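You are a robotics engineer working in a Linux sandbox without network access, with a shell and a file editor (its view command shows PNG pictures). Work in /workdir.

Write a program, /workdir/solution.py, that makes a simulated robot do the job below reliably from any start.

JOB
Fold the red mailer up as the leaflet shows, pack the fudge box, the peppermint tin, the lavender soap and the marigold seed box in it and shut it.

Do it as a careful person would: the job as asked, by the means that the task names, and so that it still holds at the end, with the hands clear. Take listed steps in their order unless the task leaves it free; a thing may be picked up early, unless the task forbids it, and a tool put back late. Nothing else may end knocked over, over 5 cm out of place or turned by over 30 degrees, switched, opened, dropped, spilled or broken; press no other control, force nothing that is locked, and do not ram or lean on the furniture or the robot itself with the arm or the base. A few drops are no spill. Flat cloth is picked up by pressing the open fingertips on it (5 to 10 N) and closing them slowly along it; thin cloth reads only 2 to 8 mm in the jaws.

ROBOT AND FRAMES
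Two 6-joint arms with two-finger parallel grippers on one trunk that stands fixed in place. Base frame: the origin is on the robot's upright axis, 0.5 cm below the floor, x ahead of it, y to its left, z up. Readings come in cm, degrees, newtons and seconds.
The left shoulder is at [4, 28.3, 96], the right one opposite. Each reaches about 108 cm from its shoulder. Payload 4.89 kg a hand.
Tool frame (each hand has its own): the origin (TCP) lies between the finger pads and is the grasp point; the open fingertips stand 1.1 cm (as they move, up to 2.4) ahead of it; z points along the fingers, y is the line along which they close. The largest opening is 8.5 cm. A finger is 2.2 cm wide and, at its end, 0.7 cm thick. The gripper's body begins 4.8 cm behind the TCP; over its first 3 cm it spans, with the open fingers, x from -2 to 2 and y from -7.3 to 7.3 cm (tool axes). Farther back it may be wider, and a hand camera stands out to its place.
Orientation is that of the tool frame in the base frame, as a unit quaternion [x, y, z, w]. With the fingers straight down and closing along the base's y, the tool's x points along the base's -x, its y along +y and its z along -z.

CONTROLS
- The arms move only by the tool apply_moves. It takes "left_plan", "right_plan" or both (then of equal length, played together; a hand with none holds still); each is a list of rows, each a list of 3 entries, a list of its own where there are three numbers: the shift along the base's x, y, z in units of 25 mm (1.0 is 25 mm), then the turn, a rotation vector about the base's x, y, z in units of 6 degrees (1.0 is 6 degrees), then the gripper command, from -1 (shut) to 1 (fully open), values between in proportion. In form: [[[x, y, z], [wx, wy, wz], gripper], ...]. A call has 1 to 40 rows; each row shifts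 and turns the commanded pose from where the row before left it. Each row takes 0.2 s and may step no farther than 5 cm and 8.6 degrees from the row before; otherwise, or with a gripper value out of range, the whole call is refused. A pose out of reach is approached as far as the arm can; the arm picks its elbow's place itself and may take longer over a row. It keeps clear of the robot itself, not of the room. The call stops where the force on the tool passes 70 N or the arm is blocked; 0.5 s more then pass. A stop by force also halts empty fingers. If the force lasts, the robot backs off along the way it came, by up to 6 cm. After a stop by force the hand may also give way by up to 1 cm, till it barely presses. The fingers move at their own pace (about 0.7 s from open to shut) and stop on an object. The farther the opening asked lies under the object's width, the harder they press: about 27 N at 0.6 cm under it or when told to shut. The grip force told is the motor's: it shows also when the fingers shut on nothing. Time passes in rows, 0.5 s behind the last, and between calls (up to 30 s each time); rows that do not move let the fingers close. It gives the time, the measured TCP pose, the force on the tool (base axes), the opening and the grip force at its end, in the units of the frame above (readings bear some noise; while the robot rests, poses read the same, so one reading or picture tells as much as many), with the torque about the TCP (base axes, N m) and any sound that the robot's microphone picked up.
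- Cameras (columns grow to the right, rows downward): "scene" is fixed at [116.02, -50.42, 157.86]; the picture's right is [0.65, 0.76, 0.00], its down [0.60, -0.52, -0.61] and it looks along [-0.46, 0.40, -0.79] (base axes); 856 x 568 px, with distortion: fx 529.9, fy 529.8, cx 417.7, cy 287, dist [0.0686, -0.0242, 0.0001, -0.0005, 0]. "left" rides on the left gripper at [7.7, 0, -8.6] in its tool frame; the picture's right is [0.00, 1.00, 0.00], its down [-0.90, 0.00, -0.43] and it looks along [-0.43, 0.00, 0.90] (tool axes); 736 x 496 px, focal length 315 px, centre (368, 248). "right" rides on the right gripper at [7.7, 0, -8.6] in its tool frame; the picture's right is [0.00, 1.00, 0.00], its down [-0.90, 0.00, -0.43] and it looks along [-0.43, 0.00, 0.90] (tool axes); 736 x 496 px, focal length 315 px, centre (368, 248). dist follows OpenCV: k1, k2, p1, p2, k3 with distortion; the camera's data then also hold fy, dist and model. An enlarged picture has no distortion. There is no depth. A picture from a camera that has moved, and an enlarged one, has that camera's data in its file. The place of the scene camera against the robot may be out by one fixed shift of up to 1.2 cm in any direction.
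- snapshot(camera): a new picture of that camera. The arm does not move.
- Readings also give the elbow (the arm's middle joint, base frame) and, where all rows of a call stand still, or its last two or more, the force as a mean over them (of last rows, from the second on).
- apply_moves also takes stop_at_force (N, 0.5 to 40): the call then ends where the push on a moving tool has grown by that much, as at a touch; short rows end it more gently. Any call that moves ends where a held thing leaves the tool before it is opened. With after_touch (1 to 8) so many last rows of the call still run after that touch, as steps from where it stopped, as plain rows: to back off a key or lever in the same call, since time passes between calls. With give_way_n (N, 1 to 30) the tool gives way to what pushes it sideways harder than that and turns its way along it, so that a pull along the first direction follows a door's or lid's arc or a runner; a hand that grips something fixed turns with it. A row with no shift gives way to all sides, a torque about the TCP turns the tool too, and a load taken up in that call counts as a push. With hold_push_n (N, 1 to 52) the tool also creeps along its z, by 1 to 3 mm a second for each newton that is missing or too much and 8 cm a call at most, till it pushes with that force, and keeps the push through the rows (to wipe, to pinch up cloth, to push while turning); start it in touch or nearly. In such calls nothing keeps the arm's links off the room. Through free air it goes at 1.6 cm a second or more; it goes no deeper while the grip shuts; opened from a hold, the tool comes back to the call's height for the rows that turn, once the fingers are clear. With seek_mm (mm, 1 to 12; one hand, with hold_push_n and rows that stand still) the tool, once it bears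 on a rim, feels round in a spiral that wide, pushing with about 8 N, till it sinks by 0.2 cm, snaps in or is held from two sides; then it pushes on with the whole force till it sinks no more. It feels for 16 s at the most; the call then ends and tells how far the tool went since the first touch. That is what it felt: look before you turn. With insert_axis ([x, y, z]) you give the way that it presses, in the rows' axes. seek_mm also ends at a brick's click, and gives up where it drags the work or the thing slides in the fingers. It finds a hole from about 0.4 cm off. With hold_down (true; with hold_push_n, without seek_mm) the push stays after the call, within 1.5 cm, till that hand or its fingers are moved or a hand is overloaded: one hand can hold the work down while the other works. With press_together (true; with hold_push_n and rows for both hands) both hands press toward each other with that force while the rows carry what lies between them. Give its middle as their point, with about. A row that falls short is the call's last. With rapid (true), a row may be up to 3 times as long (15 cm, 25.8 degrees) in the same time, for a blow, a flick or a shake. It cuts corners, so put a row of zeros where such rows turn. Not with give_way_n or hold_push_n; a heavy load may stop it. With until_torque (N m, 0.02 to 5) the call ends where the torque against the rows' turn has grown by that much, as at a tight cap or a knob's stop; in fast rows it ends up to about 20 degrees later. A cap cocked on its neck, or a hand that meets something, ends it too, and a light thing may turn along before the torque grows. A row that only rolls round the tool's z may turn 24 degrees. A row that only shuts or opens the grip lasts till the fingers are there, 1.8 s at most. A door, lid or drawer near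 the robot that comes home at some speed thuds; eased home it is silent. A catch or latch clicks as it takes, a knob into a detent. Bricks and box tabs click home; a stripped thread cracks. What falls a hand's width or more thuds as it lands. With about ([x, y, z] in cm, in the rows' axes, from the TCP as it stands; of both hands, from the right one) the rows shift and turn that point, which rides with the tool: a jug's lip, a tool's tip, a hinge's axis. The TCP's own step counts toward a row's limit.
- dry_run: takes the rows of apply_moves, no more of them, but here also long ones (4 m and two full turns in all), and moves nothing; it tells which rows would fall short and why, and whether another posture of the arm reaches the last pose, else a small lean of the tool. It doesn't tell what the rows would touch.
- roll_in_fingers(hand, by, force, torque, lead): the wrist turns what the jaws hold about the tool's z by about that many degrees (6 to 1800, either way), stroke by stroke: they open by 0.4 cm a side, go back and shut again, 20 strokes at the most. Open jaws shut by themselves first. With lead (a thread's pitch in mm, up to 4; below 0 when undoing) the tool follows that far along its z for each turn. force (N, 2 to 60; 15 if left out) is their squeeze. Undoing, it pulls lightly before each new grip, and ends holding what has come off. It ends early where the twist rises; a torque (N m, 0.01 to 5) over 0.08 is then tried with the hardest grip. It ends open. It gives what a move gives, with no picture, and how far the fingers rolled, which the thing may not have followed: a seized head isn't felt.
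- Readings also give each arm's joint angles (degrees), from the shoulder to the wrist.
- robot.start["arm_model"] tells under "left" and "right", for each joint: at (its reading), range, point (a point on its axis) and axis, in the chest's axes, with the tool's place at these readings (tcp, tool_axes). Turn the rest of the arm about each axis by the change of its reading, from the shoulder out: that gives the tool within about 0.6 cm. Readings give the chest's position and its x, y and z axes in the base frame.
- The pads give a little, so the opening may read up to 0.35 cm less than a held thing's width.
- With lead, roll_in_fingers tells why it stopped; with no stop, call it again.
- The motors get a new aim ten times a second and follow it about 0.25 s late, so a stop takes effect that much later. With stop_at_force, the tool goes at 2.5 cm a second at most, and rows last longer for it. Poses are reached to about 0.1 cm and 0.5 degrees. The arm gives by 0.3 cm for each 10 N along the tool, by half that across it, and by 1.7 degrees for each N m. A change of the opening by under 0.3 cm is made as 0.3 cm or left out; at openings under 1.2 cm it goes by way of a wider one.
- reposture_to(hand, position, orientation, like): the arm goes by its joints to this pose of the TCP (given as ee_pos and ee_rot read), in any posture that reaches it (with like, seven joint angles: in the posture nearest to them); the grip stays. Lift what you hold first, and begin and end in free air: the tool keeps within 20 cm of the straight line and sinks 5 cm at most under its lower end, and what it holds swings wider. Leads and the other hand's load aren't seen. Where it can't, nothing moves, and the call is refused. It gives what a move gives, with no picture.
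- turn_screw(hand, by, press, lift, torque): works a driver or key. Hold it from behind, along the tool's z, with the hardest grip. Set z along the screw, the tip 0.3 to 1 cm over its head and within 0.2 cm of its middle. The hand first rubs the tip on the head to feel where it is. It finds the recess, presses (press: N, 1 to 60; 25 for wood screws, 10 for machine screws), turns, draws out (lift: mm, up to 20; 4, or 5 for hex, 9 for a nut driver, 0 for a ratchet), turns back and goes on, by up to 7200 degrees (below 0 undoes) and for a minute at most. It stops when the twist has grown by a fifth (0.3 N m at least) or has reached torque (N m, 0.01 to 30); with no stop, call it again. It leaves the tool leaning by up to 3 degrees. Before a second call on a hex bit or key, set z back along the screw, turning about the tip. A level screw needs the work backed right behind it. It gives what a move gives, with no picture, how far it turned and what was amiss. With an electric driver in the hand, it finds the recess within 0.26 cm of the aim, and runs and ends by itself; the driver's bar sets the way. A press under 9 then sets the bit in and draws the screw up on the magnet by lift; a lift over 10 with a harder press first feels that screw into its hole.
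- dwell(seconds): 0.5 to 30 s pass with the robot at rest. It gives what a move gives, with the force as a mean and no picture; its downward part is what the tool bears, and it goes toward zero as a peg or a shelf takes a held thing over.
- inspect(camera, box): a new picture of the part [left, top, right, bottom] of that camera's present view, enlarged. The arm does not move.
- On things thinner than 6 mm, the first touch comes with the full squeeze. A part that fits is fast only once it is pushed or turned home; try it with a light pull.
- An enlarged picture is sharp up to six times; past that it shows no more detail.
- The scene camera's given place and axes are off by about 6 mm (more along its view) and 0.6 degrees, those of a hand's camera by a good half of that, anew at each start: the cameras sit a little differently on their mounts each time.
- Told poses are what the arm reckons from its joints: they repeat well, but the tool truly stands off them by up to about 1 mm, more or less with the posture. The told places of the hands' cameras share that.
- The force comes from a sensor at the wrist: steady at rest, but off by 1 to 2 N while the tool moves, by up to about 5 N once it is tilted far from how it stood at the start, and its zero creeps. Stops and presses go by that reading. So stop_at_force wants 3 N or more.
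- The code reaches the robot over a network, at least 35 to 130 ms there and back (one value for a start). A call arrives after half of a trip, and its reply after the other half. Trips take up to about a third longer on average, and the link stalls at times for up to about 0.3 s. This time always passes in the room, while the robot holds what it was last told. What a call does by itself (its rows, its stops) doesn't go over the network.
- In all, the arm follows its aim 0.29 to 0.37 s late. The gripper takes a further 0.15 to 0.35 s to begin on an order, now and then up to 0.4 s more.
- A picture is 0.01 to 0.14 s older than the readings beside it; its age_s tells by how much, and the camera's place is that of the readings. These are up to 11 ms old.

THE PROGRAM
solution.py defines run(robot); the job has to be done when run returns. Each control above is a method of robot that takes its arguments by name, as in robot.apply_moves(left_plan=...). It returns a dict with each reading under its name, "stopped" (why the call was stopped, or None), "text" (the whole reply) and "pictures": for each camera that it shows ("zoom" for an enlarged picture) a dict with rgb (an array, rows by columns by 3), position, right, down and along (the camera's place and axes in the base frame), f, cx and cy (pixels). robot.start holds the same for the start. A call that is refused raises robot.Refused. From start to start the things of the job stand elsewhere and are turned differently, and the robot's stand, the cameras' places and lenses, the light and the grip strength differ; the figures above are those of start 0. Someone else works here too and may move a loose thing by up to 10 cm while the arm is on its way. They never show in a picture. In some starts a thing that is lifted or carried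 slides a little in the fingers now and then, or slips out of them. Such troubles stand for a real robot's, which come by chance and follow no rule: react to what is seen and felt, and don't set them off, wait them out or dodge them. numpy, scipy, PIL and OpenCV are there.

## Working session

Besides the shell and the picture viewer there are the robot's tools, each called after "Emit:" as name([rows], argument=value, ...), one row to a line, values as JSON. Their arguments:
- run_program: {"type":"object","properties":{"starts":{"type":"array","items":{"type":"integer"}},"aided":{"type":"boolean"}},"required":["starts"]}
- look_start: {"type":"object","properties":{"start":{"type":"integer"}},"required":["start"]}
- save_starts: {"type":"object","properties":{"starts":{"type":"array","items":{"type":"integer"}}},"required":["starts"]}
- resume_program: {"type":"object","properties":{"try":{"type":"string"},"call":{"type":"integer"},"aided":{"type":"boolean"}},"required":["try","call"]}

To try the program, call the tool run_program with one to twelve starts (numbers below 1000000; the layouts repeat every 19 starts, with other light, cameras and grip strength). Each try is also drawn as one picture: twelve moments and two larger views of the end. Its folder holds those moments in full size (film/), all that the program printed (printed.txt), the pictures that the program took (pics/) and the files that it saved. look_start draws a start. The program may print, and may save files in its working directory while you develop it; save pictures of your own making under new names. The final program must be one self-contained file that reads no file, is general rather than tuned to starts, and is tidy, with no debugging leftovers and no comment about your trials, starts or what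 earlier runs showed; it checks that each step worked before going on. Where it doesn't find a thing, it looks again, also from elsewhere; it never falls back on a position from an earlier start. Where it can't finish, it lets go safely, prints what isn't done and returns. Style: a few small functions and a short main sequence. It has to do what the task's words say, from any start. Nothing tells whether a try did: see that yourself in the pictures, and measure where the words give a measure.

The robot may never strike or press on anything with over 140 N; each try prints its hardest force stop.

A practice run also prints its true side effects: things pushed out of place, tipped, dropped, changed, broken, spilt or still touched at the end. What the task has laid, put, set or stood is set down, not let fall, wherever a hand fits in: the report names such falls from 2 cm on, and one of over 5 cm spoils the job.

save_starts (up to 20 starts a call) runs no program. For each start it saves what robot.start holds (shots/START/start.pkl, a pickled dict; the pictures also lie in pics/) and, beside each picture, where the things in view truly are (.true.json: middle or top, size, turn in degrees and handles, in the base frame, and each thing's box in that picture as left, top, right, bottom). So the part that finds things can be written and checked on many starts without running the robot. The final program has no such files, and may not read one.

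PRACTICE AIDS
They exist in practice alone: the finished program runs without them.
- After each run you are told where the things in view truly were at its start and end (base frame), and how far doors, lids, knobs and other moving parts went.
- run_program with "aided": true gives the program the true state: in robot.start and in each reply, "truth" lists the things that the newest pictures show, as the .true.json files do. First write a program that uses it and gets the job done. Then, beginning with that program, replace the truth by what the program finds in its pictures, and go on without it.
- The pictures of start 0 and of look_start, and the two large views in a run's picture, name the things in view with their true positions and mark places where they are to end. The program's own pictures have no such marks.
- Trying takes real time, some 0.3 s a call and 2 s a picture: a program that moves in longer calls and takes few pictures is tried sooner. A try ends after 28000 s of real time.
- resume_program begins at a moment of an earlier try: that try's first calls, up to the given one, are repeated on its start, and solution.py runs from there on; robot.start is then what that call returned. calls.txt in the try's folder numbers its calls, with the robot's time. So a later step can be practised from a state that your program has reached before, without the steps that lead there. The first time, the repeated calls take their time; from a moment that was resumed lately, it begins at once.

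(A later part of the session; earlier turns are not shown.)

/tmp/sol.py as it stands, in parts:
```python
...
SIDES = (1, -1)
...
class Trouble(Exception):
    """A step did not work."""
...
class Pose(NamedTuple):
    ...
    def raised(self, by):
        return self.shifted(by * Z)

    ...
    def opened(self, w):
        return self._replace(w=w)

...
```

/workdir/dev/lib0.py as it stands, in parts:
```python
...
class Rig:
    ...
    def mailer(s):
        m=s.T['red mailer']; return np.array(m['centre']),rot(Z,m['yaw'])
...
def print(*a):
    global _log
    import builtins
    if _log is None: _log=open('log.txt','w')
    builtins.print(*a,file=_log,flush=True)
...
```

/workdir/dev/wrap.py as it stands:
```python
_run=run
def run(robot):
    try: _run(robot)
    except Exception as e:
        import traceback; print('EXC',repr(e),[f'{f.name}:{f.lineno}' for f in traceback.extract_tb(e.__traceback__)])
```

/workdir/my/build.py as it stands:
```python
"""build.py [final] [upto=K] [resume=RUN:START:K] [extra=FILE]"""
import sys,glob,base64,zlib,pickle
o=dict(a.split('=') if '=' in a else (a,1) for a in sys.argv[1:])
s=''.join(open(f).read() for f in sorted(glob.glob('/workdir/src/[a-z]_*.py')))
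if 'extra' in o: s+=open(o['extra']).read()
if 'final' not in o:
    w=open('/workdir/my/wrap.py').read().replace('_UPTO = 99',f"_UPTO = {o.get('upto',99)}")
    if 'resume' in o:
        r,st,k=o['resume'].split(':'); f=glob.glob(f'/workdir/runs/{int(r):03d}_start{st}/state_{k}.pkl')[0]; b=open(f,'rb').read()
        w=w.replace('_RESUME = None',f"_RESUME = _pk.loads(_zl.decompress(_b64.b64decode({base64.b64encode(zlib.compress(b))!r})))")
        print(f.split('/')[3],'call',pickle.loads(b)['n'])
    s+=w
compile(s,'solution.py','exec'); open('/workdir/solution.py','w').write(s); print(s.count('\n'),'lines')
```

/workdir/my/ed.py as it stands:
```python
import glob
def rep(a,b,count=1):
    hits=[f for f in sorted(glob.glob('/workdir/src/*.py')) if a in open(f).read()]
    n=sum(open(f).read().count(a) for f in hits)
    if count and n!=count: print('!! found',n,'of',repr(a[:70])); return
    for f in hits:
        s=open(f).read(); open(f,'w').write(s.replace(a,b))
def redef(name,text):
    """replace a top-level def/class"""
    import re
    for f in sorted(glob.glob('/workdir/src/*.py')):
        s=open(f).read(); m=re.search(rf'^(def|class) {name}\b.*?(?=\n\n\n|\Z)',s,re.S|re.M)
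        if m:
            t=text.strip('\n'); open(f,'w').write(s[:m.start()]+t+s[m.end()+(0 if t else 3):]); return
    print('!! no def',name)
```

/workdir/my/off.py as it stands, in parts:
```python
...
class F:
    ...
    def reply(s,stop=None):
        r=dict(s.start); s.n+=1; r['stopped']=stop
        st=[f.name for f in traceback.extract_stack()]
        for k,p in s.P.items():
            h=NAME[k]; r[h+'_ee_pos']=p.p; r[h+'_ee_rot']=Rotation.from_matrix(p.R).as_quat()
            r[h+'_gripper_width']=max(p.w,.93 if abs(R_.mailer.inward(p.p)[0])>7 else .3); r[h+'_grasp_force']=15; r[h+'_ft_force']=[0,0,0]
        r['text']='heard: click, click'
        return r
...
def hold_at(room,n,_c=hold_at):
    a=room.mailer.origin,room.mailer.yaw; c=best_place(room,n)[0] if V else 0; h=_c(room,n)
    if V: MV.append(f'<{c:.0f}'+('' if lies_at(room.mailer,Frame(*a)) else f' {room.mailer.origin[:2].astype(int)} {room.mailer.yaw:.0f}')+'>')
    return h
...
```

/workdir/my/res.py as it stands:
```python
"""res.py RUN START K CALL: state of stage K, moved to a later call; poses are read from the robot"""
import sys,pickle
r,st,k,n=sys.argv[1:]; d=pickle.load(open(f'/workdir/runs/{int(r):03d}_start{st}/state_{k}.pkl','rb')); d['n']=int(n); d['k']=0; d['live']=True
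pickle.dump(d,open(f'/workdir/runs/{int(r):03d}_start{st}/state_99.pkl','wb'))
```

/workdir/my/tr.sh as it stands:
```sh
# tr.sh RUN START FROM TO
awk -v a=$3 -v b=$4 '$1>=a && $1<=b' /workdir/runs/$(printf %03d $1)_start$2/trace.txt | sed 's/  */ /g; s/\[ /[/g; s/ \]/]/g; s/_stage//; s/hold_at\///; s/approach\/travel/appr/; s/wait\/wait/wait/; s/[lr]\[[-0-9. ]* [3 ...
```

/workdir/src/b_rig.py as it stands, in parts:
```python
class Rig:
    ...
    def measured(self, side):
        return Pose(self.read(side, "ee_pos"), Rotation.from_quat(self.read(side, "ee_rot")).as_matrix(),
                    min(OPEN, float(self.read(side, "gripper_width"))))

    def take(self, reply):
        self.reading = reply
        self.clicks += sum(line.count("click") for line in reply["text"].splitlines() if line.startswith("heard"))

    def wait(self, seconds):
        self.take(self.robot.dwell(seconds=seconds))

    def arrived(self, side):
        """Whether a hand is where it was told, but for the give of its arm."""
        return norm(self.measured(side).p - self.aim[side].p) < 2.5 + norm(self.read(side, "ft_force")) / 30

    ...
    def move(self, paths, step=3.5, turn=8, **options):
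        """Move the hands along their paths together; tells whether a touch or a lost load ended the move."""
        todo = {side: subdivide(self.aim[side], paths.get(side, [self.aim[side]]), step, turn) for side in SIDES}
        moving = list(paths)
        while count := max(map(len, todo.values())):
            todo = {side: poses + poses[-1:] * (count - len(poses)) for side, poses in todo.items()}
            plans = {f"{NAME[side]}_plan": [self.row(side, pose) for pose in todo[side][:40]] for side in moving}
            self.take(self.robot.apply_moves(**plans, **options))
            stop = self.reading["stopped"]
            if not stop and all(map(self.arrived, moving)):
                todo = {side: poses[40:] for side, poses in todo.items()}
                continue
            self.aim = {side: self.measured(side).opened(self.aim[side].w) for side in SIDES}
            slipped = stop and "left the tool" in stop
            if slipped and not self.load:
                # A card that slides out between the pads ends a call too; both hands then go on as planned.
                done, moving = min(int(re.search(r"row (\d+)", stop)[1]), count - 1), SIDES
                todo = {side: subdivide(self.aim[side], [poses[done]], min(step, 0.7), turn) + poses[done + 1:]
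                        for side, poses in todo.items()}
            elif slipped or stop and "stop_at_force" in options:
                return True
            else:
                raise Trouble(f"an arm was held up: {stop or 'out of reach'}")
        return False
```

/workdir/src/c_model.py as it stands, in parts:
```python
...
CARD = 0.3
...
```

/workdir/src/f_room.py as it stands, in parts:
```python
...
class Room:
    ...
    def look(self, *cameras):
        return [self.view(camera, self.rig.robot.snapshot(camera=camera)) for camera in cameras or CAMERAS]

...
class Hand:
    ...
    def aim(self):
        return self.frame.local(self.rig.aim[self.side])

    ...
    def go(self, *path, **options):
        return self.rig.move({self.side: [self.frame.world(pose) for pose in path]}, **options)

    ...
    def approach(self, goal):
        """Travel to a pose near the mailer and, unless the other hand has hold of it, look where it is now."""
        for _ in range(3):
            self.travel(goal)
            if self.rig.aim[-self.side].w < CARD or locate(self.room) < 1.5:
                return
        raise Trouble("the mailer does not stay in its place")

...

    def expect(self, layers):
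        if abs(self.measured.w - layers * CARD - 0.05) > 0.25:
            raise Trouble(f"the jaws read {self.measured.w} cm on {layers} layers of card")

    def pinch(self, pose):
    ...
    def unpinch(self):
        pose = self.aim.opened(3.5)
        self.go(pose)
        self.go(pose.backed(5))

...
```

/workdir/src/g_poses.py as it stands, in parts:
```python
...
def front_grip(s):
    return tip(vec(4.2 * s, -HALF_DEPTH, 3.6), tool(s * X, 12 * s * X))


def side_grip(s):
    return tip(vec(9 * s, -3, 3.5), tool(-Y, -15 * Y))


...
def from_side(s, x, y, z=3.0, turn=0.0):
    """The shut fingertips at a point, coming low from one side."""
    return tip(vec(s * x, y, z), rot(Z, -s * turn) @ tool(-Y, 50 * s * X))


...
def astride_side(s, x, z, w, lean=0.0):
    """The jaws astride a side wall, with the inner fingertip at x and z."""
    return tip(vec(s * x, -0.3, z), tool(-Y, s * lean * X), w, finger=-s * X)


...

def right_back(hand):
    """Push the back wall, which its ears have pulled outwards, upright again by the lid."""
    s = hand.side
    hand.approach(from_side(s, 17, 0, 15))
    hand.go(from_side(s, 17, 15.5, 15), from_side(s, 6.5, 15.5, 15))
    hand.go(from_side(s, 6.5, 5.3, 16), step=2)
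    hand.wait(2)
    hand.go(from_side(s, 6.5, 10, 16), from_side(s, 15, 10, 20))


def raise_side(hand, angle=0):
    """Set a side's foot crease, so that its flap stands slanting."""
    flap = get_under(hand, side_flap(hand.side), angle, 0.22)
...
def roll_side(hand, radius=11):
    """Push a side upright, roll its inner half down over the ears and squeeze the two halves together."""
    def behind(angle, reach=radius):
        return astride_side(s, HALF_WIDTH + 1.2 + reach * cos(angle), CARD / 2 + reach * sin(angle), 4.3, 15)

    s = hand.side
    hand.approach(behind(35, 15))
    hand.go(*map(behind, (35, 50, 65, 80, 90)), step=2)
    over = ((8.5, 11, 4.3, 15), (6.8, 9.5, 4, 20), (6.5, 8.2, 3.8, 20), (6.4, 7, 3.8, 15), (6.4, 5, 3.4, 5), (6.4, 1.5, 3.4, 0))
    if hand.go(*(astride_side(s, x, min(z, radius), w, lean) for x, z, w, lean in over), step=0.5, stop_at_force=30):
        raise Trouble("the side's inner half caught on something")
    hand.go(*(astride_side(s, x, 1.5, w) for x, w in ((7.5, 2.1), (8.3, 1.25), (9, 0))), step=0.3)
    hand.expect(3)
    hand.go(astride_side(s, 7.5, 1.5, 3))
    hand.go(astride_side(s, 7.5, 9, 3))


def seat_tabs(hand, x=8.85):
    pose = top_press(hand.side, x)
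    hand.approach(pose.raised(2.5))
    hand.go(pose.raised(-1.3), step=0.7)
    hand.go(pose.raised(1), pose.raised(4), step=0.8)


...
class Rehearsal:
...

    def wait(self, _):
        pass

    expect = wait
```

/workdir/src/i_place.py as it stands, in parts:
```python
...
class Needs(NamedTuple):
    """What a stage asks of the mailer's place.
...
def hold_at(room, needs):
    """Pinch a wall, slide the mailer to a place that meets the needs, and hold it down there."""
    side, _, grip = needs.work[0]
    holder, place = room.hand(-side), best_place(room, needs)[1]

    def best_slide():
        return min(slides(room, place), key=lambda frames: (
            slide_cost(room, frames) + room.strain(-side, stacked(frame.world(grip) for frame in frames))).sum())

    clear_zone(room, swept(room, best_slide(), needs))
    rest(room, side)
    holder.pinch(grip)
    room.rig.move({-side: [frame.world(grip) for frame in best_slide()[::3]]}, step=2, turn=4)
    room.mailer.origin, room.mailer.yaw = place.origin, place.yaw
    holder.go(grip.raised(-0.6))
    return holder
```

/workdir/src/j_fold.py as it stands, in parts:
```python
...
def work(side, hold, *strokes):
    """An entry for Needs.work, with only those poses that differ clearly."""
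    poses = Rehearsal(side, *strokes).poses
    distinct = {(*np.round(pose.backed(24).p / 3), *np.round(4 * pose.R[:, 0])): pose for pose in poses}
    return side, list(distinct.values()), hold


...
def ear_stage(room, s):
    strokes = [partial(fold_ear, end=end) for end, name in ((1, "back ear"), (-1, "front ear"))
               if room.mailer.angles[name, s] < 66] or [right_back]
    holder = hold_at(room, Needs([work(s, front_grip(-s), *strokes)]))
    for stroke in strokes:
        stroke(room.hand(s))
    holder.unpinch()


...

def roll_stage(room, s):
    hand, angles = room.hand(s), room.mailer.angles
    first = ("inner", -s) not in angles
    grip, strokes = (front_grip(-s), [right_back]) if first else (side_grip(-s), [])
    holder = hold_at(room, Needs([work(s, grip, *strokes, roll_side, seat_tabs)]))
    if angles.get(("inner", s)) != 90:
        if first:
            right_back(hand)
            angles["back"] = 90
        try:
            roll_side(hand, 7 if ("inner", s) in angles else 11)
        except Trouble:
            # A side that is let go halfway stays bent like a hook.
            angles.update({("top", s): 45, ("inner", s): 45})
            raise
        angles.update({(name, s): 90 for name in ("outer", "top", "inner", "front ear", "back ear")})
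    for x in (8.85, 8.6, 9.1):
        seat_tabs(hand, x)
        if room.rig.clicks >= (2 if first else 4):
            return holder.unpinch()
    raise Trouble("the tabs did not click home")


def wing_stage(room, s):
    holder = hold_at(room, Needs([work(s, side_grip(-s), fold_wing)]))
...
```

```bash
cd /workdir && cat > /tmp/e1.py <<'EOF'
import sys; sys.path.insert(0,'/workdir/my')
from ed import *
redef('right_back','''
def right_back(hand):
    """Nudge the back wall by its lid, from behind and from the front, till it stands just short of upright."""
    s, gate = hand.side, from_side(hand.side, 17, 0, 15)
    hand.approach(gate)
    hand.go(from_side(s, 17, 15.5, 15), from_side(s, 7.3, 15.5, 14))
    hand.go(from_side(s, 7.3, 9, 11.7), from_side(s, 7.3, 5.75, 11.7), step=1.5)
    hand.wait(2)
    hand.go(from_side(s, 7.3, 10, 11.7), from_side(s, 17, 10, 15), gate, from_side(s, 7.3, 1.5, 11.7))
    hand.go(from_side(s, 7.3, 4.95, 11.7), step=0.7)
    hand.go(from_side(s, 7.3, 1.5, 11.7), gate.raised(3))
''')
rep('''    hand.go(*(astride_side(s, x, 1.5, w) for x, w in ((7.5, 2.1), (8.3, 1.25), (9, 0))), step=0.3)
    hand.expect(3)
''','''    hand.go(*(astride_side(s, *at) for at in ((6.4, 0.6, 3.4), (7.5, 0.6, 2.1), (8.3, 0.85, 1.25), (9, 0.95, 0))), step=0.3)
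    hand.expect(3, patience=20)
''')
rep('''    def expect(self, layers):
        if abs(self.measured.w - layers * CARD - 0.05) > 0.25:
            raise Trouble(f"the jaws read {self.measured.w} cm on {layers} layers of card")
''','''    def expect(self, layers, patience=2):
        """Check that, within so many seconds, the jaws close on these layers of card."""
        for _ in range(patience):
            if abs(self.measured.w - layers * CARD - 0.05) < 0.25:
                return
            self.wait(1)
        raise Trouble(f"the jaws read {self.measured.w} cm on {layers} layers of card")
''')
rep('''    def wait(self, _):
        pass
''','''    def wait(self, *_, **__):
        pass
''')
rep('''if line.startswith("heard"))
''','''if line.startswith("heard"))
        if reply["stopped"]:
            self.stay()

    def stay(self):
        """After a stop, both arms go on from where they are."""
        self.aim = {side: self.measured(side).opened(self.aim[side].w) for side in SIDES}
''')
rep('''            self.aim = {side: self.measured(side).opened(self.aim[side].w) for side in SIDES}
            slipped''','''            self.stay()
            slipped''')
rep("holder.go(grip.raised(-0.6))","holder.go(grip.raised(-0.25))")
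redef('roll_stage','''
def roll_stage(room, s):
    hand, angles = room.hand(s), room.mailer.angles
    grip, strokes = (side_grip(-s), []) if ("inner", -s) in angles else (front_grip(-s), [right_back])
    holder = hold_at(room, Needs([work(s, grip, *strokes, roll_side, seat_tabs)]))
    if strokes:
        right_back(hand)
        angles["back"] = 88
    try:
        roll_side(hand, 7 if ("inner", s) in angles else 11)
        angles.update({(name, s): 90 for name in ("outer", "top", "inner", "front ear", "back ear")}, back=90)
        for x in (8.85, 8.6, 9.1):
            seat_tabs(hand, x)
            if room.rig.clicks >= 2:
                break
        else:
            raise Trouble("the tabs did not click home")
    except Trouble:
        # A side that is not locked springs open and stays bent like a hook.
        angles.update({("outer", s): 51, ("top", s): 45, ("inner", s): 45})
        raise
    room.rig.clicks = 0
    holder.unpinch()
''')
EOF
python3 /tmp/e1.py; python3 my/build.py resume=43:0:7 upto=9; sh my/tr.sh 43 0 335 380
```

```text
043_start0 call 333
1874 lines
335 appr/wait l[-6. -5.8 11.9] F[-1 0 -1] w6.04 e[1 -2 1] 0 
339 roll/pinch l[-4.7 -5.7 6.] F[-1 0 -1] w6.04 e[-2 -1 1] 0 
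340 roll/pinch l[-4.7 -5.7 6.] F[-1 0 -1] w0.28 g22 e[-2 0 1] 0 
341 roll/hold_at l[-4.9 -5.6 6.] F[0 -1 -1] w0.28 g22 e[-4 0 1] 0 
342 roll/hold_at l[-4.7 -5.7 6.] F[-4 -1 13] w0.28 g22 e[-2 -1 1] 0 
343 right_back/appr l[-4.7 -5.7 6.] F[-4 -2 12] w0.28 g22 r[18.8 -0. 16.6] F[0 -1 0] w0.0 g22 e[-2 -1 1] 0 
344 appr/wait l[-4.7 -5.6 6.] F[-4 -2 14] w0.28 g22 r[18.9 -0.1 16.6] F[0 -1 0] w0.0 g22 e[-2 -1 1] 0 
345 roll/right_back l[-4.7 -5.6 6.] F[0 -1 12] w0.28 g23 r[8.4 15.5 16.5] F[0 -1 1] w0.0 g22 e[-2 -1 1] 0 
346 roll/right_back l[-4.7 -5.6 5.9] F[-1 -2 12] w0.28 g22 r[8.4 5.3 17.5] F[-1 0 1] w0.0 g22 e[-2 -1 2] 0 tilt1 bw=92 lbe=88 l=4
347 right_back/wait l[-4.7 -5.6 5.9] F[0 -1 11] w0.28 g22 r[8.4 5.3 17.5] F[0 0 1] w0.0 g21 e[-2 -1 2] 0 tilt1 
348 roll/right_back l[-4.7 -5.6 5.9] F[-2 -1 10] w0.28 g22 r[16.9 10. 21.5] F[-1 -1 0] w0.0 g22 e[-1 0 1] 0 l=1
349 roll_side/appr l[-4.6 -5.6 5.9] F[0 -1 11] w0.28 g22 r[25.5 -0.3 10.3] F[-1 0 0] w4.31 e[-1 0 1] 0 
350 appr/wait l[-4.6 -5.6 5.9] F[0 -1 10] w0.28 g22 r[25.5 -0.3 10.3] F[-1 0 0] w4.31 e[-1 0 1] 0 
351 roll/roll_side l[-4.8 -5.6 5.8] F[-2 -1 10] w0.31 g22 r[13.2 -0.3 12.7] F[0 0 0] w4.31 e[-3 1 1] 0 lbe=86 riw=5 rlw=8 row=83 rwt=6
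352 roll/roll_side l[-4.7 -5.6 5.8] F[-3 0 9] w0.31 g22 r[8. -0.4 3.9] F[-2 0 3] w3.41 g1 e[-3 0 1] 0 bw=79 rbe=89 riw=101 row=89 rwt=58
353 roll/roll_side l[-4.6 -5.6 5.8] F[2 0 8] w0.28 g22 r[8.9 -0.4 3.7] F[-4 -1 -1] w0.93 g21 e[-1 0 1] 0 rfe=90 riw=121
354 roll/roll_side l[-4.6 -5.6 5.8] F[2 0 9] w0.28 g22 r[9. -0.3 3.8] F[-2 1 0] w3.04 g1 e[-1 0 1] 0 riw=117 rwt=51
355 roll/roll_side l[-4.6 -5.6 5.8] F[0 0 8] w0.28 g22 r[8.9 -0.4 11.3] F[-1 0 -1] w3.04 e[-1 0 1] 0 rbe=86 riw=65 row=51 rwt=35
356 seat_tabs/appr l[-4.7 -5.6 5.8] F[-2 0 6] w0.28 g22 r[11.2 -0. 10.1] F[0 -1 1] w1.43 e[-1 0 1] 0 
357 appr/wait l[-4.7 -5.6 5.8] F[-2 0 9] w0.28 g23 r[11.2 -0. 10.1] F[0 -1 1] w1.43 e[-1 0 1] 0 
358 roll/seat_tabs l[-4.6 -5.6 5.7] F[-1 0 8] w0.28 g22 r[11.7 -0. 7.5] F[6 -9 35] w1.92 g11 e[-1 0 1] 0 rbe=89 riw=62 row=46 rwt=56
359 roll/seat_tabs l[-4.7 -5.6 5.7] F[-1 0 -1] w0.28 g22 r[11.2 0. 9.3] F[0 -1 1] w1.43 e[-2 1 1] 0 rbe=86 riw=74 rwt=40
360 roll/seat_tabs l[-4.7 -5.6 5.7] F[1 0 8] w0.28 g22 r[11.2 -0. 11.6] F[0 -1 0] w1.43 e[-2 1 1] 0 riw=65 rwt=35
361 seat_tabs/appr l[-4.7 -5.6 5.7] F[1 0 8] w0.28 g22 r[10.9 0. 10.1] F[0 -1 1] w1.43 e[-3 0 1] 0 riw=69
362 appr/wait l[-4.7 -5.6 5.7] F[0 0 8] w0.28 g22 r[10.9 0. 10.1] F[0 -1 1] w1.43 e[-3 0 1] 0 
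363 roll/seat_tabs l[-4.7 -5.6 5.7] F[-2 1 6] w0.28 g22 r[11.4 0. 7.4] F[3 -4 34] w2.01 g18 e[-3 0 1] 0 rbe=92 riw=74 rwt=47
364 roll/seat_tabs l[-4.7 -5.6 5.7] F[-1 0 -1] w0.28 g22 r[11. -0.1 9.2] F[-1 -1 0] w1.36 e[-3 0 1] 0 rbe=86 riw=78 row=42 rwt=40
365 roll/seat_tabs l[-4.7 -5.6 5.7] F[-2 0 4] w0.28 g22 r[10.9 -0. 11.6] F[-1 -1 0] w1.36 e[-2 1 1] 0 riw=65 row=45 rwt=35
366 seat_tabs/appr l[-4.7 -5.6 5.7] F[-2 0 4] w0.28 g22 r[11.5 -0. 10.1] F[0 -1 1] w1.36 e[-2 1 1] 0 riw=68
367 appr/wait l[-4.7 -5.6 5.7] F[-3 0 8] w0.28 g22 r[11.5 0. 10.1] F[0 -1 1] w1.36 e[-2 1 1] 0 
368 roll/seat_tabs l[-4.7 -5.6 5.7] F[-1 1 3] w0.28 g23 r[11.8 0. 7.3] F[4 -8 30] w1.83 g17 e[-2 1 1] 0 rbe=92 riw=70 row=42 rwt=52
369 roll/seat_tabs l[-4.7 -5.6 5.7] F[-1 0 -1] w0.28 g22 r[11.5 -0. 9.2] F[-1 -1 1] w1.4 e[-2 1 1] 0 rbe=86 riw=76 rwt=39
370 roll/seat_tabs l[-4.6 -5.6 5.7] F[-2 0 5] w0.28 g22 r[11.4 -0. 11.6] F[0 -1 0] w1.4 e[-2 1 1] 0 riw=65 row=44 rwt=35
371 let_go l[-4.7 -5.6 5.7] F[-2 0 4] w0.28 g22 r[11.4 -0. 11.6] F[0 -1 0] w3.41 e[-2 1 1] 0 
372 let_go l[-4.7 -5.6 5.6] F[-2 0 7] w0.28 g22 r[16.1 -0.1 15.4] F[0 -1 0] w3.41 e[-3 0 1] 0 bw=83
373 let_go l[-4.7 -5.6 5.6] F[-1 -1 -1] w2.29 r[16.1 -0.1 15.3] F[0 -1 0] w3.41 e[-3 0 1] 0 
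374 let_go l[-5.9 -5.5 11.5] F[0 0 -2] w2.29 r[16.1 -0.1 15.3] F[-1 -1 0] w3.41 e[-3 0 1] 0 
375 rest/travel l[-5.9 -5.5 11.5] F[-1 -1 -1] w2.29 e[-3 0 1] 0 
376 travel/wait l[-5.9 -5.5 11.5] F[-1 -1 -1] w2.29 e[-3 0 1] 0 
377 rest/travel e[-3 0 1] 0 
378 travel/wait e[-3 0 1] 0 
379 pinch/appr l[-5.9 -5.6 11.8] F[-1 -1 -1] w6.04 e[-3 0 1] 0 
380 appr/wait l[-5.9 -5.6 11.9] F[0 0 0] w6.04 e[-3 0 1] 0 
```

```bash
cd /workdir && grep -h click runs/043_start{2,8,11,55}/log.txt | cut -c1-90; sh my/tr.sh 43 2 $(grep -m1 click runs/043_start2/log.txt | awk '{print $1-7, $1+2}')
```

```text
   343 roll_stage/seat_tabs heard: click, click
   369 roll_stage/seat_tabs heard: click, click
   334 roll_stage/seat_tabs heard: click, click
   360 roll_stage/seat_tabs heard: click, click
   387 roll_stage/seat_tabs heard: click, click
   413 roll_stage/seat_tabs heard: click, click
   318 roll_stage/seat_tabs heard: click, click
   344 roll_stage/seat_tabs heard: click, click
336 roll/roll_side l[-4.6 -5.6 5.9] F[-1 1 6] w0.27 g75 r[13.3 -0.4 12.7] F[0 1 1] w4.28 e[3 0 -1] -0 lbe=84 rbe=89 riw=3 row=85 rwt=7
337 roll/roll_side l[-4.6 -5.6 5.9] F[2 2 3] w0.27 g74 r[8.2 -0.4 3.8] F[-1 -1 2] w3.4 g1 e[3 0 0] -0 bw=88 rfe=90 riw=56 row=89 rwt=98
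338 roll/roll_side l[-4.7 -5.6 5.9] F[-6 -1 8] w0.27 g75 r[9.1 -0.3 3.9] F[2 1 4] w0.92 g54 e[2 1 -1] -0 riw=109 rwt=71
339 roll/roll_side l[-4.6 -5.6 5.9] F[-1 1 8] w0.27 g74 r[9.1 -0.4 3.8] F[0 0 1] w2.99 e[3 0 -1] -0 riw=101 rwt=78
340 roll/roll_side l[-4.6 -5.6 5.9] F[-3 1 7] w0.27 g74 r[9.1 -0.4 11.3] F[0 0 0] w2.99 e[3 0 -1] -0 
341 seat_tabs/appr l[-4.6 -5.6 5.9] F[-3 1 9] w0.27 g75 r[11.3 0. 10.] F[0 3 -1] w1.39 e[3 1 -1] -0 
342 appr/wait l[-4.6 -5.6 5.9] F[-3 1 7] w0.27 g74 r[11.3 0. 10.] F[0 3 -1] w1.39 e[3 1 -1] -0 
343 roll/seat_tabs l[-4.6 -5.6 5.9] F[-2 3 7] w0.27 g74 r[11.3 0. 7.3] F[-3 -2 25] w1.51 g11 e[3 0 0] -0 riw=85 rwt=95
344 roll/seat_tabs l[-4.6 -5.6 5.9] F[-3 1 8] w0.27 g74 r[11.3 -0. 11.6] F[0 3 -2] w1.39 e[3 1 -1] -0 
345 roll/unpinch l[-4.6 -5.6 5.9] F[0 0 -1] w3.49 r[11.3 -0. 11.6] F[0 3 -2] w1.39 e[3 1 -1] -0 
```

Emit:
resume_program(try="043_start0", call=333, aided=true)

```text
start 0: the program ran to its end; ended at 734 s after 62 calls; force stops 0; side effects: none; picture: runs/049_start0/film.png
truly, at the start (base frame, cm): red mailer middle [69.3, -11.0, 74.7], turned -24.0 degrees; fudge box middle [27.6, -10.3, 75.5], turned 25.0 degrees; red mailer inside top [69.5, -10.7, 74.8], turned -24.0 degrees; peppermint tin middle [47.9, 10.3, 75.4], turned 142.0 degrees; lavender soap middle [107.8, -23.0, 75.6], turned -62.0 degrees; marigold seed box middle [97.4, -13.9, 75.5], turned -35.0 degrees; mailer leaflet middle [69.9, 28.2, 87.8], turned -7.0 degrees; red mailer front wall middle [65.7, -19.0, 74.7], turned to 0.0 degrees (shut 90.0, open 0.0); red mailer right front ear middle [76.2, -23.7, 74.7], turned to -0.0 degrees (shut 90.0, open 0.0); red mailer left front ear middle [55.3, -14.1, 74.7], turned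 to -0.0 degrees (shut 90.0, open 0.0); red mailer left lid wing middle [67.0, 9.2, 74.7], turned to 0.0 degrees (shut 90.0, open 0.0); red mailer left back ear middle [62.5, 1.6, 74.7], turned to 0.0 degrees (shut 90.0, open 0.0); red mailer right outer wall middle [80.7, -16.2, 74.7], turned to -0.0 degrees (shut 90.0, open 0.0); red mailer tuck flap middle [80.0, 12.4, 74.7], turned to -0.0 degrees (shut 90.0, open 0.0); red mailer left outer wall middle [57.9, -5.8, 74.7], turned to -0.0 degrees (shut 90.0, open 0.0); red mailer right wall top middle [83.9, -17.6, 74.7], turned to 0.0 degrees (shut 90.0, open 0.0)
truly, at the end (base frame, cm): red mailer middle [54.6, -4.5, 74.7], turned -54.0 degrees; fudge box middle [27.6, -10.3, 75.5], turned 25.0 degrees; red mailer inside top [55.0, -4.3, 74.8], turned -54.0 degrees; peppermint tin middle [81.9, 1.1, 75.4], turned 152.0 degrees; lavender soap middle [107.8, -23.0, 75.6], turned -62.0 degrees; marigold seed box middle [97.4, -13.9, 75.5], turned -35.0 degrees; mailer leaflet middle [69.9, 28.2, 87.8], turned -7.0 degrees; black piano key middle [64.2, 54.8, 75.9], turned -96.0 degrees
truly, parts that move: red mailer front wall turns from 90 (shut) to 0 (open) degrees: 0 at the start, 0 to 154.6 on the way, 89.7 at the end; red mailer right front ear turns from 90 (shut) to 0 (open) degrees: -0 at the start, -57.2 to 161 on the way, 89.5 at the end; red mailer left front ear turns from 90 (shut) to 0 (open) degrees: -0 at the start, -57.2 to 159.4 on the way, 89.5 at the end; red mailer left lid wing turns from 90 (shut) to 0 (open) degrees: 0 at the start, 0 to 0.2 on the way, 0.1 at the end; red mailer left back ear turns from 90 (shut) to 0 (open) degrees: 0 at the start, -50.8 to 148.3 on the way, 89.5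 at the end; red mailer right outer wall turns from 90 (shut) to 0 (open) degrees: -0 at the start, -0.1 to 90.2 on the way, 89.6 at the end; red mailer tuck flap turns from 90 (shut) to 0 (open) degrees: -0 at the start, -0 to 1.9 on the way, 1 at the end; red mailer left outer wall turns from 90 (shut) to 0 (open) degrees: -0 at the start, -0 to 90 on the way, 89.6 at the end
```

```bash
cd /workdir && sh my/tr.sh 49 0 340 395
```

```text
341 roll/pinch l[-4.7 -5.7 6.] F[0 0 -1] w6.04 e[-3 -1 1] 0 rfe=92
342 roll/pinch l[-4.7 -5.6 6.] F[-1 0 -1] w0.28 g23 e[-3 0 1] 0 
343 roll/hold_at l[-5.1 -5.5 6.] F[0 0 0] w0.28 g22 e[-7 2 1] 0 
344 roll/hold_at l[-4.7 -5.6 6.] F[0 0 2] w0.28 g22 e[-3 1 1] 0 
345 right_back/appr l[-4.7 -5.6 6.] F[-1 -1 4] w0.28 g22 r[18.9 -0.1 16.6] F[0 -1 1] w0.0 g22 e[-3 1 1] 0 
346 appr/wait l[-4.7 -5.6 6.] F[-1 -1 2] w0.28 g22 r[18.9 -0.1 16.6] F[0 -1 1] w0.0 g22 e[-3 1 1] 0 
347 roll/right_back l[-4.7 -5.6 6.] F[1 -1 3] w0.28 g22 r[9.2 15.5 15.5] F[0 -1 0] w0.0 g22 e[-3 1 1] 0 
348 roll/right_back l[-4.7 -5.6 6.] F[-2 -1 6] w0.31 g22 r[9.2 5.7 13.3] F[-1 1 1] w0.0 g22 e[-3 0 2] 0 tilt1 lbe=88 l=5 rbe=88
349 right_back/wait l[-4.7 -5.7 5.9] F[-1 -1 3] w0.28 g22 r[9.2 5.8 13.3] F[0 1 1] w0.0 g22 e[-3 -1 2] -1 tilt1 
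350 roll/right_back l[-4.7 -5.6 5.9] F[0 -1 3] w0.28 g23 r[9.2 1.5 13.3] F[1 -1 1] w0.0 g22 e[-3 1 1] 0 l=1
351 roll/right_back l[-4.7 -5.6 5.9] F[0 -1 2] w0.28 g22 r[9.2 5. 13.3] F[0 -1 1] w0.0 g22 e[-4 0 1] 0 lbe=86
352 roll/right_back l[-4.7 -5.6 5.9] F[-3 -1 6] w0.28 g22 r[18.9 -0. 19.6] F[0 -1 0] w0.0 g22 e[-4 0 1] 0 bw=85
353 roll_side/appr l[-4.7 -5.6 5.9] F[-4 -1 9] w0.28 g22 r[25.5 -0.3 10.5] F[-1 0 1] w4.31 e[-4 0 1] 0 
354 appr/wait l[-4.7 -5.6 5.9] F[-1 -1 2] w0.28 g22 r[25.5 -0.3 10.5] F[-1 0 1] w4.31 e[-4 0 1] 0 
355 roll/roll_side l[-4.8 -5.6 5.9] F[-1 -1 1] w0.28 g23 r[13.2 -0.4 12.6] F[0 0 0] w4.31 e[-4 0 1] 0 riw=4 row=84 rwt=4
356 roll/roll_side l[-4.7 -5.6 5.9] F[0 -1 2] w0.28 g22 r[8.1 -0.4 3.7] F[-2 0 1] w3.41 g1 e[-3 1 1] 0 rbe=90 rfe=90 riw=65 row=89 rwt=95
357 roll/roll_side l[-4.6 -5.6 5.9] F[4 0 2] w0.31 g22 r[8.8 -0.4 3.2] F[-6 0 0] w0.93 g27 e[-3 0 1] -1 riw=109 rwt=71
358 roll/roll_side l[-4.8 -5.6 5.9] F[1 0 2] w0.28 g22 r[9. -0.4 3.7] F[-1 0 -1] w3.04 e[-4 0 1] 0 riw=102 rwt=77
359 roll/roll_side l[-4.8 -5.7 5.9] F[0 0 2] w0.28 g22 r[9. -0.4 11.2] F[-1 1 -1] w3.04 e[-4 0 1] 0 
360 seat_tabs/appr l[-4.8 -5.6 5.9] F[0 0 0] w0.28 g22 r[11.2 -0. 10.] F[-1 -1 1] w1.43 e[-4 0 1] 0 
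361 appr/wait l[-4.8 -5.6 5.8] F[-2 -1 5] w0.28 g23 r[11.2 -0. 10.] F[0 -1 1] w1.43 e[-4 0 1] 0 
362 roll/seat_tabs l[-4.8 -5.6 5.8] F[0 0 1] w0.28 g22 r[11.3 -0. 7.2] F[0 -5 28] w1.89 g11 e[-4 0 1] 0 riw=99 rwt=80
363 roll/seat_tabs l[-4.8 -5.6 5.8] F[-1 -1 1] w0.28 g22 r[11.1 -0.1 11.6] F[0 -1 -1] w1.43 e[-4 0 1] 0 
364 roll/unpinch l[-4.7 -5.7 5.7] F[-1 0 -1] w3.47 r[11.1 -0.1 11.6] F[0 -1 -1] w1.43 e[-4 0 1] 0 
365 roll/unpinch l[-5.7 -5.7 10.7] F[0 0 -1] w3.47 r[11.1 -0.1 11.6] F[0 -1 -1] w1.43 e[-4 0 1] 0 
366 rest/travel l[-5.7 -5.7 10.6] F[0 0 -2] w3.47 e[-4 0 1] 0 bw=88
367 travel/wait l[-5.7 -5.7 10.6] F[0 0 -2] w3.47 e[-4 0 1] 0 
368 rest/travel e[-4 0 1] 0 
369 travel/wait e[-4 0 1] 0 
370 pinch/appr r[9. -5.2 11.6] F[0 0 0] w3.53 e[-4 0 1] 0 
371 appr/wait r[9.1 -5.2 11.6] F[0 1 0] w3.53 e[-4 0 1] 0 
375 roll/pinch r[9.1 -3.7 5.8] F[0 1 0] w3.53 e[0 -2 1] 1 
376 roll/pinch r[9.1 -3.7 5.8] F[0 1 0] w0.96 g27 e[0 -2 1] 1 
377 roll/hold_at r[9.5 -3.8 5.8] F[-1 1 1] w0.96 g27 e[5 -3 1] 1 
378 roll/hold_at r[9. -3.7 5.8] F[-1 0 4] w0.96 g27 e[0 -1 1] 0 
379 roll_side/appr l[-25.5 -0.4 10.4] F[-1 0 -1] w4.28 r[9. -3.7 5.8] F[0 -1 4] w0.96 g27 e[0 -1 1] 0 
380 appr/wait l[-25.5 -0.3 10.4] F[-1 0 -1] w4.28 r[9. -3.7 5.8] F[0 1 4] w0.96 g27 e[0 -1 1] 0 
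381 roll/roll_side l[-13.2 -0.2 12.7] F[-1 -1 -1] w4.28 r[9. -3.7 5.8] F[0 -1 5] w0.96 g27 e[0 -1 1] 0 liw=4 low=86 lwt=4
382 roll/roll_side l[-8. -0.2 3.8] F[1 0 2] w3.47 g1 r[9. -3.7 5.7] F[-1 0 4] w0.96 g27 e[0 -1 1] 0 lbe=89 lfe=89 liw=57 low=89 lwt=98
383 roll/roll_side l[-8.9 -0.1 3.2] F[-1 -1 -2] w0.93 g22 r[9. -3.7 5.7] F[0 -1 4] w0.96 g27 e[0 -1 1] 0 liw=109 lwt=71
384 roll/roll_side l[-8.9 -0.2 3.8] F[1 0 -1] w3.04 r[9. -3.7 5.7] F[0 0 3] w0.96 g27 e[0 -1 1] 0 liw=101 lwt=78
385 roll/roll_side l[-9. -0.2 11.3] F[1 0 -1] w3.04 r[9. -3.7 5.7] F[0 0 3] w0.96 g28 e[0 -1 1] 0 
386 seat_tabs/appr l[-11.1 0.2 10.] F[-2 0 -2] w1.43 r[9. -3.7 5.7] F[-1 0 3] w0.96 g26 e[0 -1 1] 0 
387 appr/wait l[-11.1 0.2 10.] F[-3 0 -2] w1.43 r[9. -3.7 5.7] F[0 0 3] w0.96 g27 e[0 -1 1] 0 
388 roll/seat_tabs l[-11.2 0. 7.2] F[-2 2 21] w1.77 g10 r[9. -3.7 5.7] F[0 1 1] w0.96 g27 e[0 -1 1] 0 liw=86 lwt=94
389 roll/seat_tabs l[-11.2 -0.1 11.6] F[-3 0 -3] w1.36 r[9. -3.7 5.7] F[0 0 4] w0.96 g27 e[0 -1 1] 0 
390 roll/unpinch l[-11.2 -0.1 11.6] F[-3 0 -3] w1.36 r[9. -3.7 5.7] F[0 0 0] w3.56 e[0 -2 1] 0 
391 roll/unpinch l[-11.2 -0.1 11.6] F[-3 -1 -3] w1.36 r[9. -5. 10.4] F[0 1 -1] w3.56 e[0 -2 1] 0 
392 rest/travel r[9. -5. 10.4] F[-1 0 -1] w3.56 e[0 -2 1] 0 
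393 travel/wait r[9. -5. 10.4] F[0 0 0] w3.56 e[0 -2 1] 0 
394 rest/travel e[0 -2 1] 0 
395 travel/wait e[0 -2 1] 0 
```

```bash
cd /workdir && cat > /tmp/e1.py <<'EOF'
import sys; sys.path.insert(0,'/workdir/my')
from ed import *
rep("from_side(s, 7.3, 4.95, 11.7)","from_side(s, 7.3, 4.85, 11.7)")
EOF
python3 /tmp/e1.py; cat > /tmp/x6.py <<'EOF'
_once=[]
def exp(room):
    if not _once: room.mailer.angles.update({("outer",1):51,("top",1):45,("inner",1):45}); _once.append(1)
    roll_stage(room,1)
def stages(): yield 'e', exp, {}
EOF
python3 my/res.py 43 0 7 378; python3 my/build.py resume=43:0:99 extra=/tmp/x6.py
```

```text
043_start0 call 378
1879 lines
```

Emit:
resume_program(try="043_start0", call=378, aided=true)

```text
start 0: the program ran to its end; ended at 1072 s after 193 calls; force stops 0; side effects: none; picture: runs/050_start0/film.png
truly, at the start (base frame, cm): red mailer middle [69.3, -11.0, 74.7], turned -24.0 degrees; fudge box middle [27.6, -10.3, 75.5], turned 25.0 degrees; red mailer inside top [69.5, -10.7, 74.8], turned -24.0 degrees; peppermint tin middle [47.9, 10.3, 75.4], turned 142.0 degrees; lavender soap middle [107.8, -23.0, 75.6], turned -62.0 degrees; marigold seed box middle [97.4, -13.9, 75.5], turned -35.0 degrees; mailer leaflet middle [69.9, 28.2, 87.8], turned -7.0 degrees; red mailer front wall middle [65.7, -19.0, 74.7], turned to 0.0 degrees (shut 90.0, open 0.0); red mailer right front ear middle [76.2, -23.7, 74.7], turned to -0.0 degrees (shut 90.0, open 0.0); red mailer left front ear middle [55.3, -14.1, 74.7], turned to -0.0 degrees (shut 90.0, open 0.0); red mailer left lid wing middle [67.0, 9.2, 74.7], turned to 0.0 degrees (shut 90.0, open 0.0); red mailer left back ear middle [62.5, 1.6, 74.7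], turned to 0.0 degrees (shut 90.0, open 0.0); red mailer right outer wall middle [80.7, -16.2, 74.7], turned to -0.0 degrees (shut 90.0, open 0.0); red mailer tuck flap middle [80.0, 12.4, 74.7], turned to -0.0 degrees (shut 90.0, open 0.0); red mailer left outer wall middle [57.9, -5.8, 74.7], turned to -0.0 degrees (shut 90.0, open 0.0); red mailer right wall top middle [83.9, -17.6, 74.7], turned to 0.0 degrees (shut 90.0, open 0.0)
truly, at the end (base frame, cm): red mailer middle [54.0, -3.4, 74.7], turned -54.0 degrees; fudge box middle [27.6, -10.3, 75.5], turned 25.0 degrees; red mailer inside top [54.4, -3.2, 74.8], turned -54.0 degrees; peppermint tin middle [81.9, 1.1, 75.4], turned 152.0 degrees; lavender soap middle [107.8, -23.0, 75.6], turned -62.0 degrees; marigold seed box middle [97.4, -13.9, 75.5], turned -35.0 degrees; mailer leaflet middle [69.9, 28.2, 87.8], turned -7.0 degrees; red mailer left lid wing middle [53.0, 8.8, 86.5], turned to 0.1 degrees (shut 90.0, open 0.0)
truly, parts that move: red mailer front wall turns from 90 (shut) to 0 (open) degrees: 0 at the start, 0 to 92.4 on the way, 89.4 at the end; red mailer right front ear turns from 90 (shut) to 0 (open) degrees: -0 at the start, -0 to 92.5 on the way, 90.3 at the end; red mailer left front ear turns from 90 (shut) to 0 (open) degrees: -0 at the start, -0 to 92.4 on the way, 92.2 at the end; red mailer left lid wing turns from 90 (shut) to 0 (open) degrees: 0 at the start, 0 to 0.1 on the way, 0.1 at the end; red mailer left back ear turns from 90 (shut) to 0 (open) degrees: 0 at the start, 0 to 87.9 on the way, 85.5 at the end; red mailer right outer wall turns from 90 (shut) to 0 (open) degrees: -0 at the start, -0 to 90.4 on the way, 43.2 at the end; red mailer tuck flap turns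 from 90 (shut) to 0 (open) degrees: -0 at the start, -0 to 1 on the way, 0.9 at the end; red mailer left outer wall turns from 90 (shut) to 0 (open) degrees: -0 at the start, -0 to 43.7 on the way, 42.4 at the end
Stopped because the tabs did not click home. Not done: e.
```

```bash
cd /workdir && sh my/tr.sh 50 0 381 412 | sed 's/ l\[[^w]*w[0-9.]* g[0-9]*//'; ls runs/050_start0/pics | head; cat my/mont.py
```

```text
384 pinch/appr l[-5.9 -5.6 11.8] F[0 0 -1] w6.04 e[0 0 1] 0 bw=83 fw=89 lbe=86 lfe=92 low=44
385 appr/wait l[-5.9 -5.5 11.8] F[0 0 -1] w6.04 e[0 0 1] 0 
389 roll/pinch l[-4.7 -5.7 6.1] F[-1 0 -1] w6.04 e[-3 -1 1] 0 rfe=90
390 roll/pinch e[-2 0 1] 0 
391 roll/hold_at e[-5 -1 1] 0 
392 roll/hold_at e[-2 0 1] 0 
393 right_back/appr r[18.9 -0. 16.6] F[0 -1 1] w0.0 g22 e[-2 0 1] 0 riw=65 rlw=8 rwt=35
394 appr/wait r[18.9 -0. 16.6] F[0 -1 0] w0.0 g22 e[-2 0 1] 0 
395 roll/right_back r[9.1 15.5 15.6] F[0 -1 1] w0.0 g21 e[-2 0 1] 0 
396 roll/right_back r[9.1 5.8 13.3] F[0 1 1] w0.0 g21 e[-1 0 3] 0 tilt3 fw=92 l=4 rbe=87 rlw=2
397 right_back/wait r[9.1 5.8 13.3] F[0 1 0] w0.0 g22 e[-1 0 3] 0 tilt3 
398 roll/right_back r[9.1 1.5 13.3] F[0 -1 0] w0.0 g22 e[-2 0 1] 0 fw=90 l=1 rlw=6
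399 roll/right_back r[9.1 4.8 13.3] F[-1 -1 0] w0.0 g21 e[-2 0 1] 0 
400 roll/right_back r[18.8 -0. 19.6] F[-1 -1 0] w0.0 g22 e[-2 0 1] 0 
401 roll_side/appr r[25.4 -0.3 10.4] F[-1 0 0] w4.37 e[-2 0 1] 0 
402 appr/wait r[25.4 -0.3 10.4] F[-1 0 0] w4.37 e[-2 0 1] 0 
403 roll/roll_side r[13.2 -0.3 8.8] F[0 0 0] w4.37 e[-2 0 1] 0 riw=67 row=53
404 roll/roll_side r[8.1 -0.4 3.9] F[-1 1 1] w3.44 e[-2 0 1] 0 rbe=89 riw=104 row=88 rwt=55
405 roll/roll_side r[8.9 -0.4 3.2] F[-4 0 -4] w0.93 g27 e[-1 1 2] 0 tilt1 riw=121 row=90 rwt=59
406 roll/roll_side r[9. -0.4 3.8] F[-2 1 -1] w3.04 g1 e[-2 0 1] 0 riw=114 rwt=56
407 roll/roll_side r[9. -0.4 11.4] F[-1 0 -1] w3.04 e[-2 0 1] 0 rbe=86 riw=68 row=51 rwt=35
408 seat_tabs/appr r[11.2 -0.1 10.1] F[0 -1 0] w1.43 e[-2 0 1] 0 
409 appr/wait r[11.2 -0.1 10.1] F[0 -1 0] w1.43 e[-2 0 1] 0 
410 roll/seat_tabs r[11.7 -0. 7.3] F[7 -6 29] w1.92 g13 e[-4 0 1] 0 rbe=88 riw=56 row=46 rwt=64
411 roll/seat_tabs r[11.2 -0. 9.] F[0 -1 1] w1.36 e[-4 0 1] 0 rbe=86 riw=79 rwt=39
412 roll/seat_tabs r[11.2 0. 11.6] F[0 -1 0] w1.4 e[-2 0 1] 0 riw=68 rwt=35
430_scene.json
430_scene.png
431_scene.json
431_scene.png
432_left.json
432_left.png
433_right.json
433_right.png
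436_scene.json
436_scene.png
import sys
from PIL import Image
out=sys.argv[1]; nc=int(sys.argv[2]); sc=float(sys.argv[3])
ims=[Image.open(f).convert('RGB') for f in sys.argv[4:]]
ims=[im.resize((int(im.width*sc),int(im.height*sc)),Image.LANCZOS) for im in ims]
w=max(i.width for i in ims);h=max(i.height for i in ims)
W=Image.new('RGB',(w*nc,h*((len(ims)+nc-1)//nc)))
for k,im in enumerate(ims): W.paste(im,((k%nc)*w,(k//nc)*h))
W.save(out)
```

```bash
cd /workdir && ls runs/050_start0/film; python3 - <<'EOF'
from PIL import Image
im=Image.open('runs/050_start0/pics/436_scene.png'); print(im.size)
im.crop((300,180,560,380)).resize((1040,800),Image.LANCZOS).save('/tmp/a.png')
EOF
```

```text
00_628s.png
01_662s.png
02_693s.png
03_702s.png
04_741s.png
05_781s.png
06_839s.png
07_883s.png
08_891s.png
09_941s.png
10_1038s.png
11_1072s.png
(856, 568)
```

View /tmp/a.png

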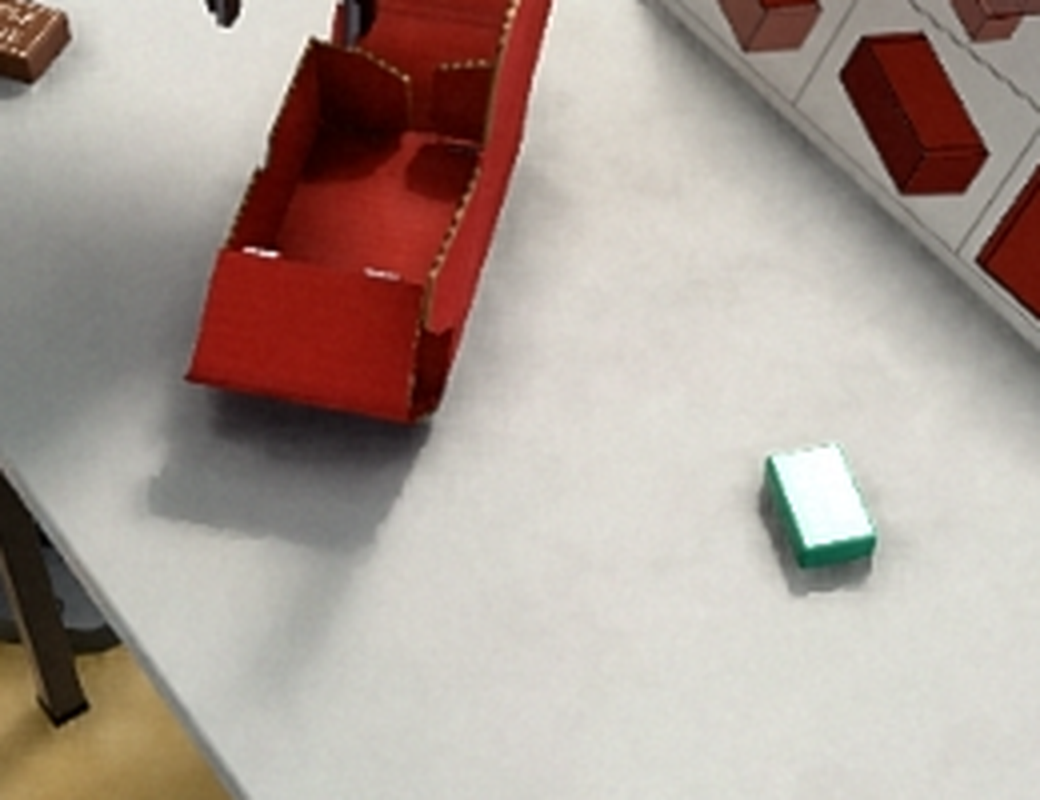

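```bash
cd /workdir && cat > /tmp/x6.py <<'EOF'
def exp(room):
    s=1; hand=room.hand(s); room.look('right')
    hand.go(astride_side(s,8.3,.95,1.4))
    hand.go(astride_side(s,8.3,3,1.4),step=1)
    hand.go(astride_side(s,9,3,0))
    hand.wait(1)
    for z in (2.6,2.2,1.8,1.4): hand.go(astride_side(s,9,z,0),step=.3)
    hand.wait(2)
    hand.go(astride_side(s, 7.5, 1.5, 3))
    hand.go(astride_side(s, 7.5, 9, 3))
def stages(): yield 'e', exp, {}
def rest(*a): pass
EOF
cp runs/043_start0/state_7.pkl runs/050_start0/; python3 my/res.py 50 0 7 405; python3 my/build.py resume=50:0:99 extra=/tmp/x6.py
```

```text
050_start0 call 405
1886 lines
```

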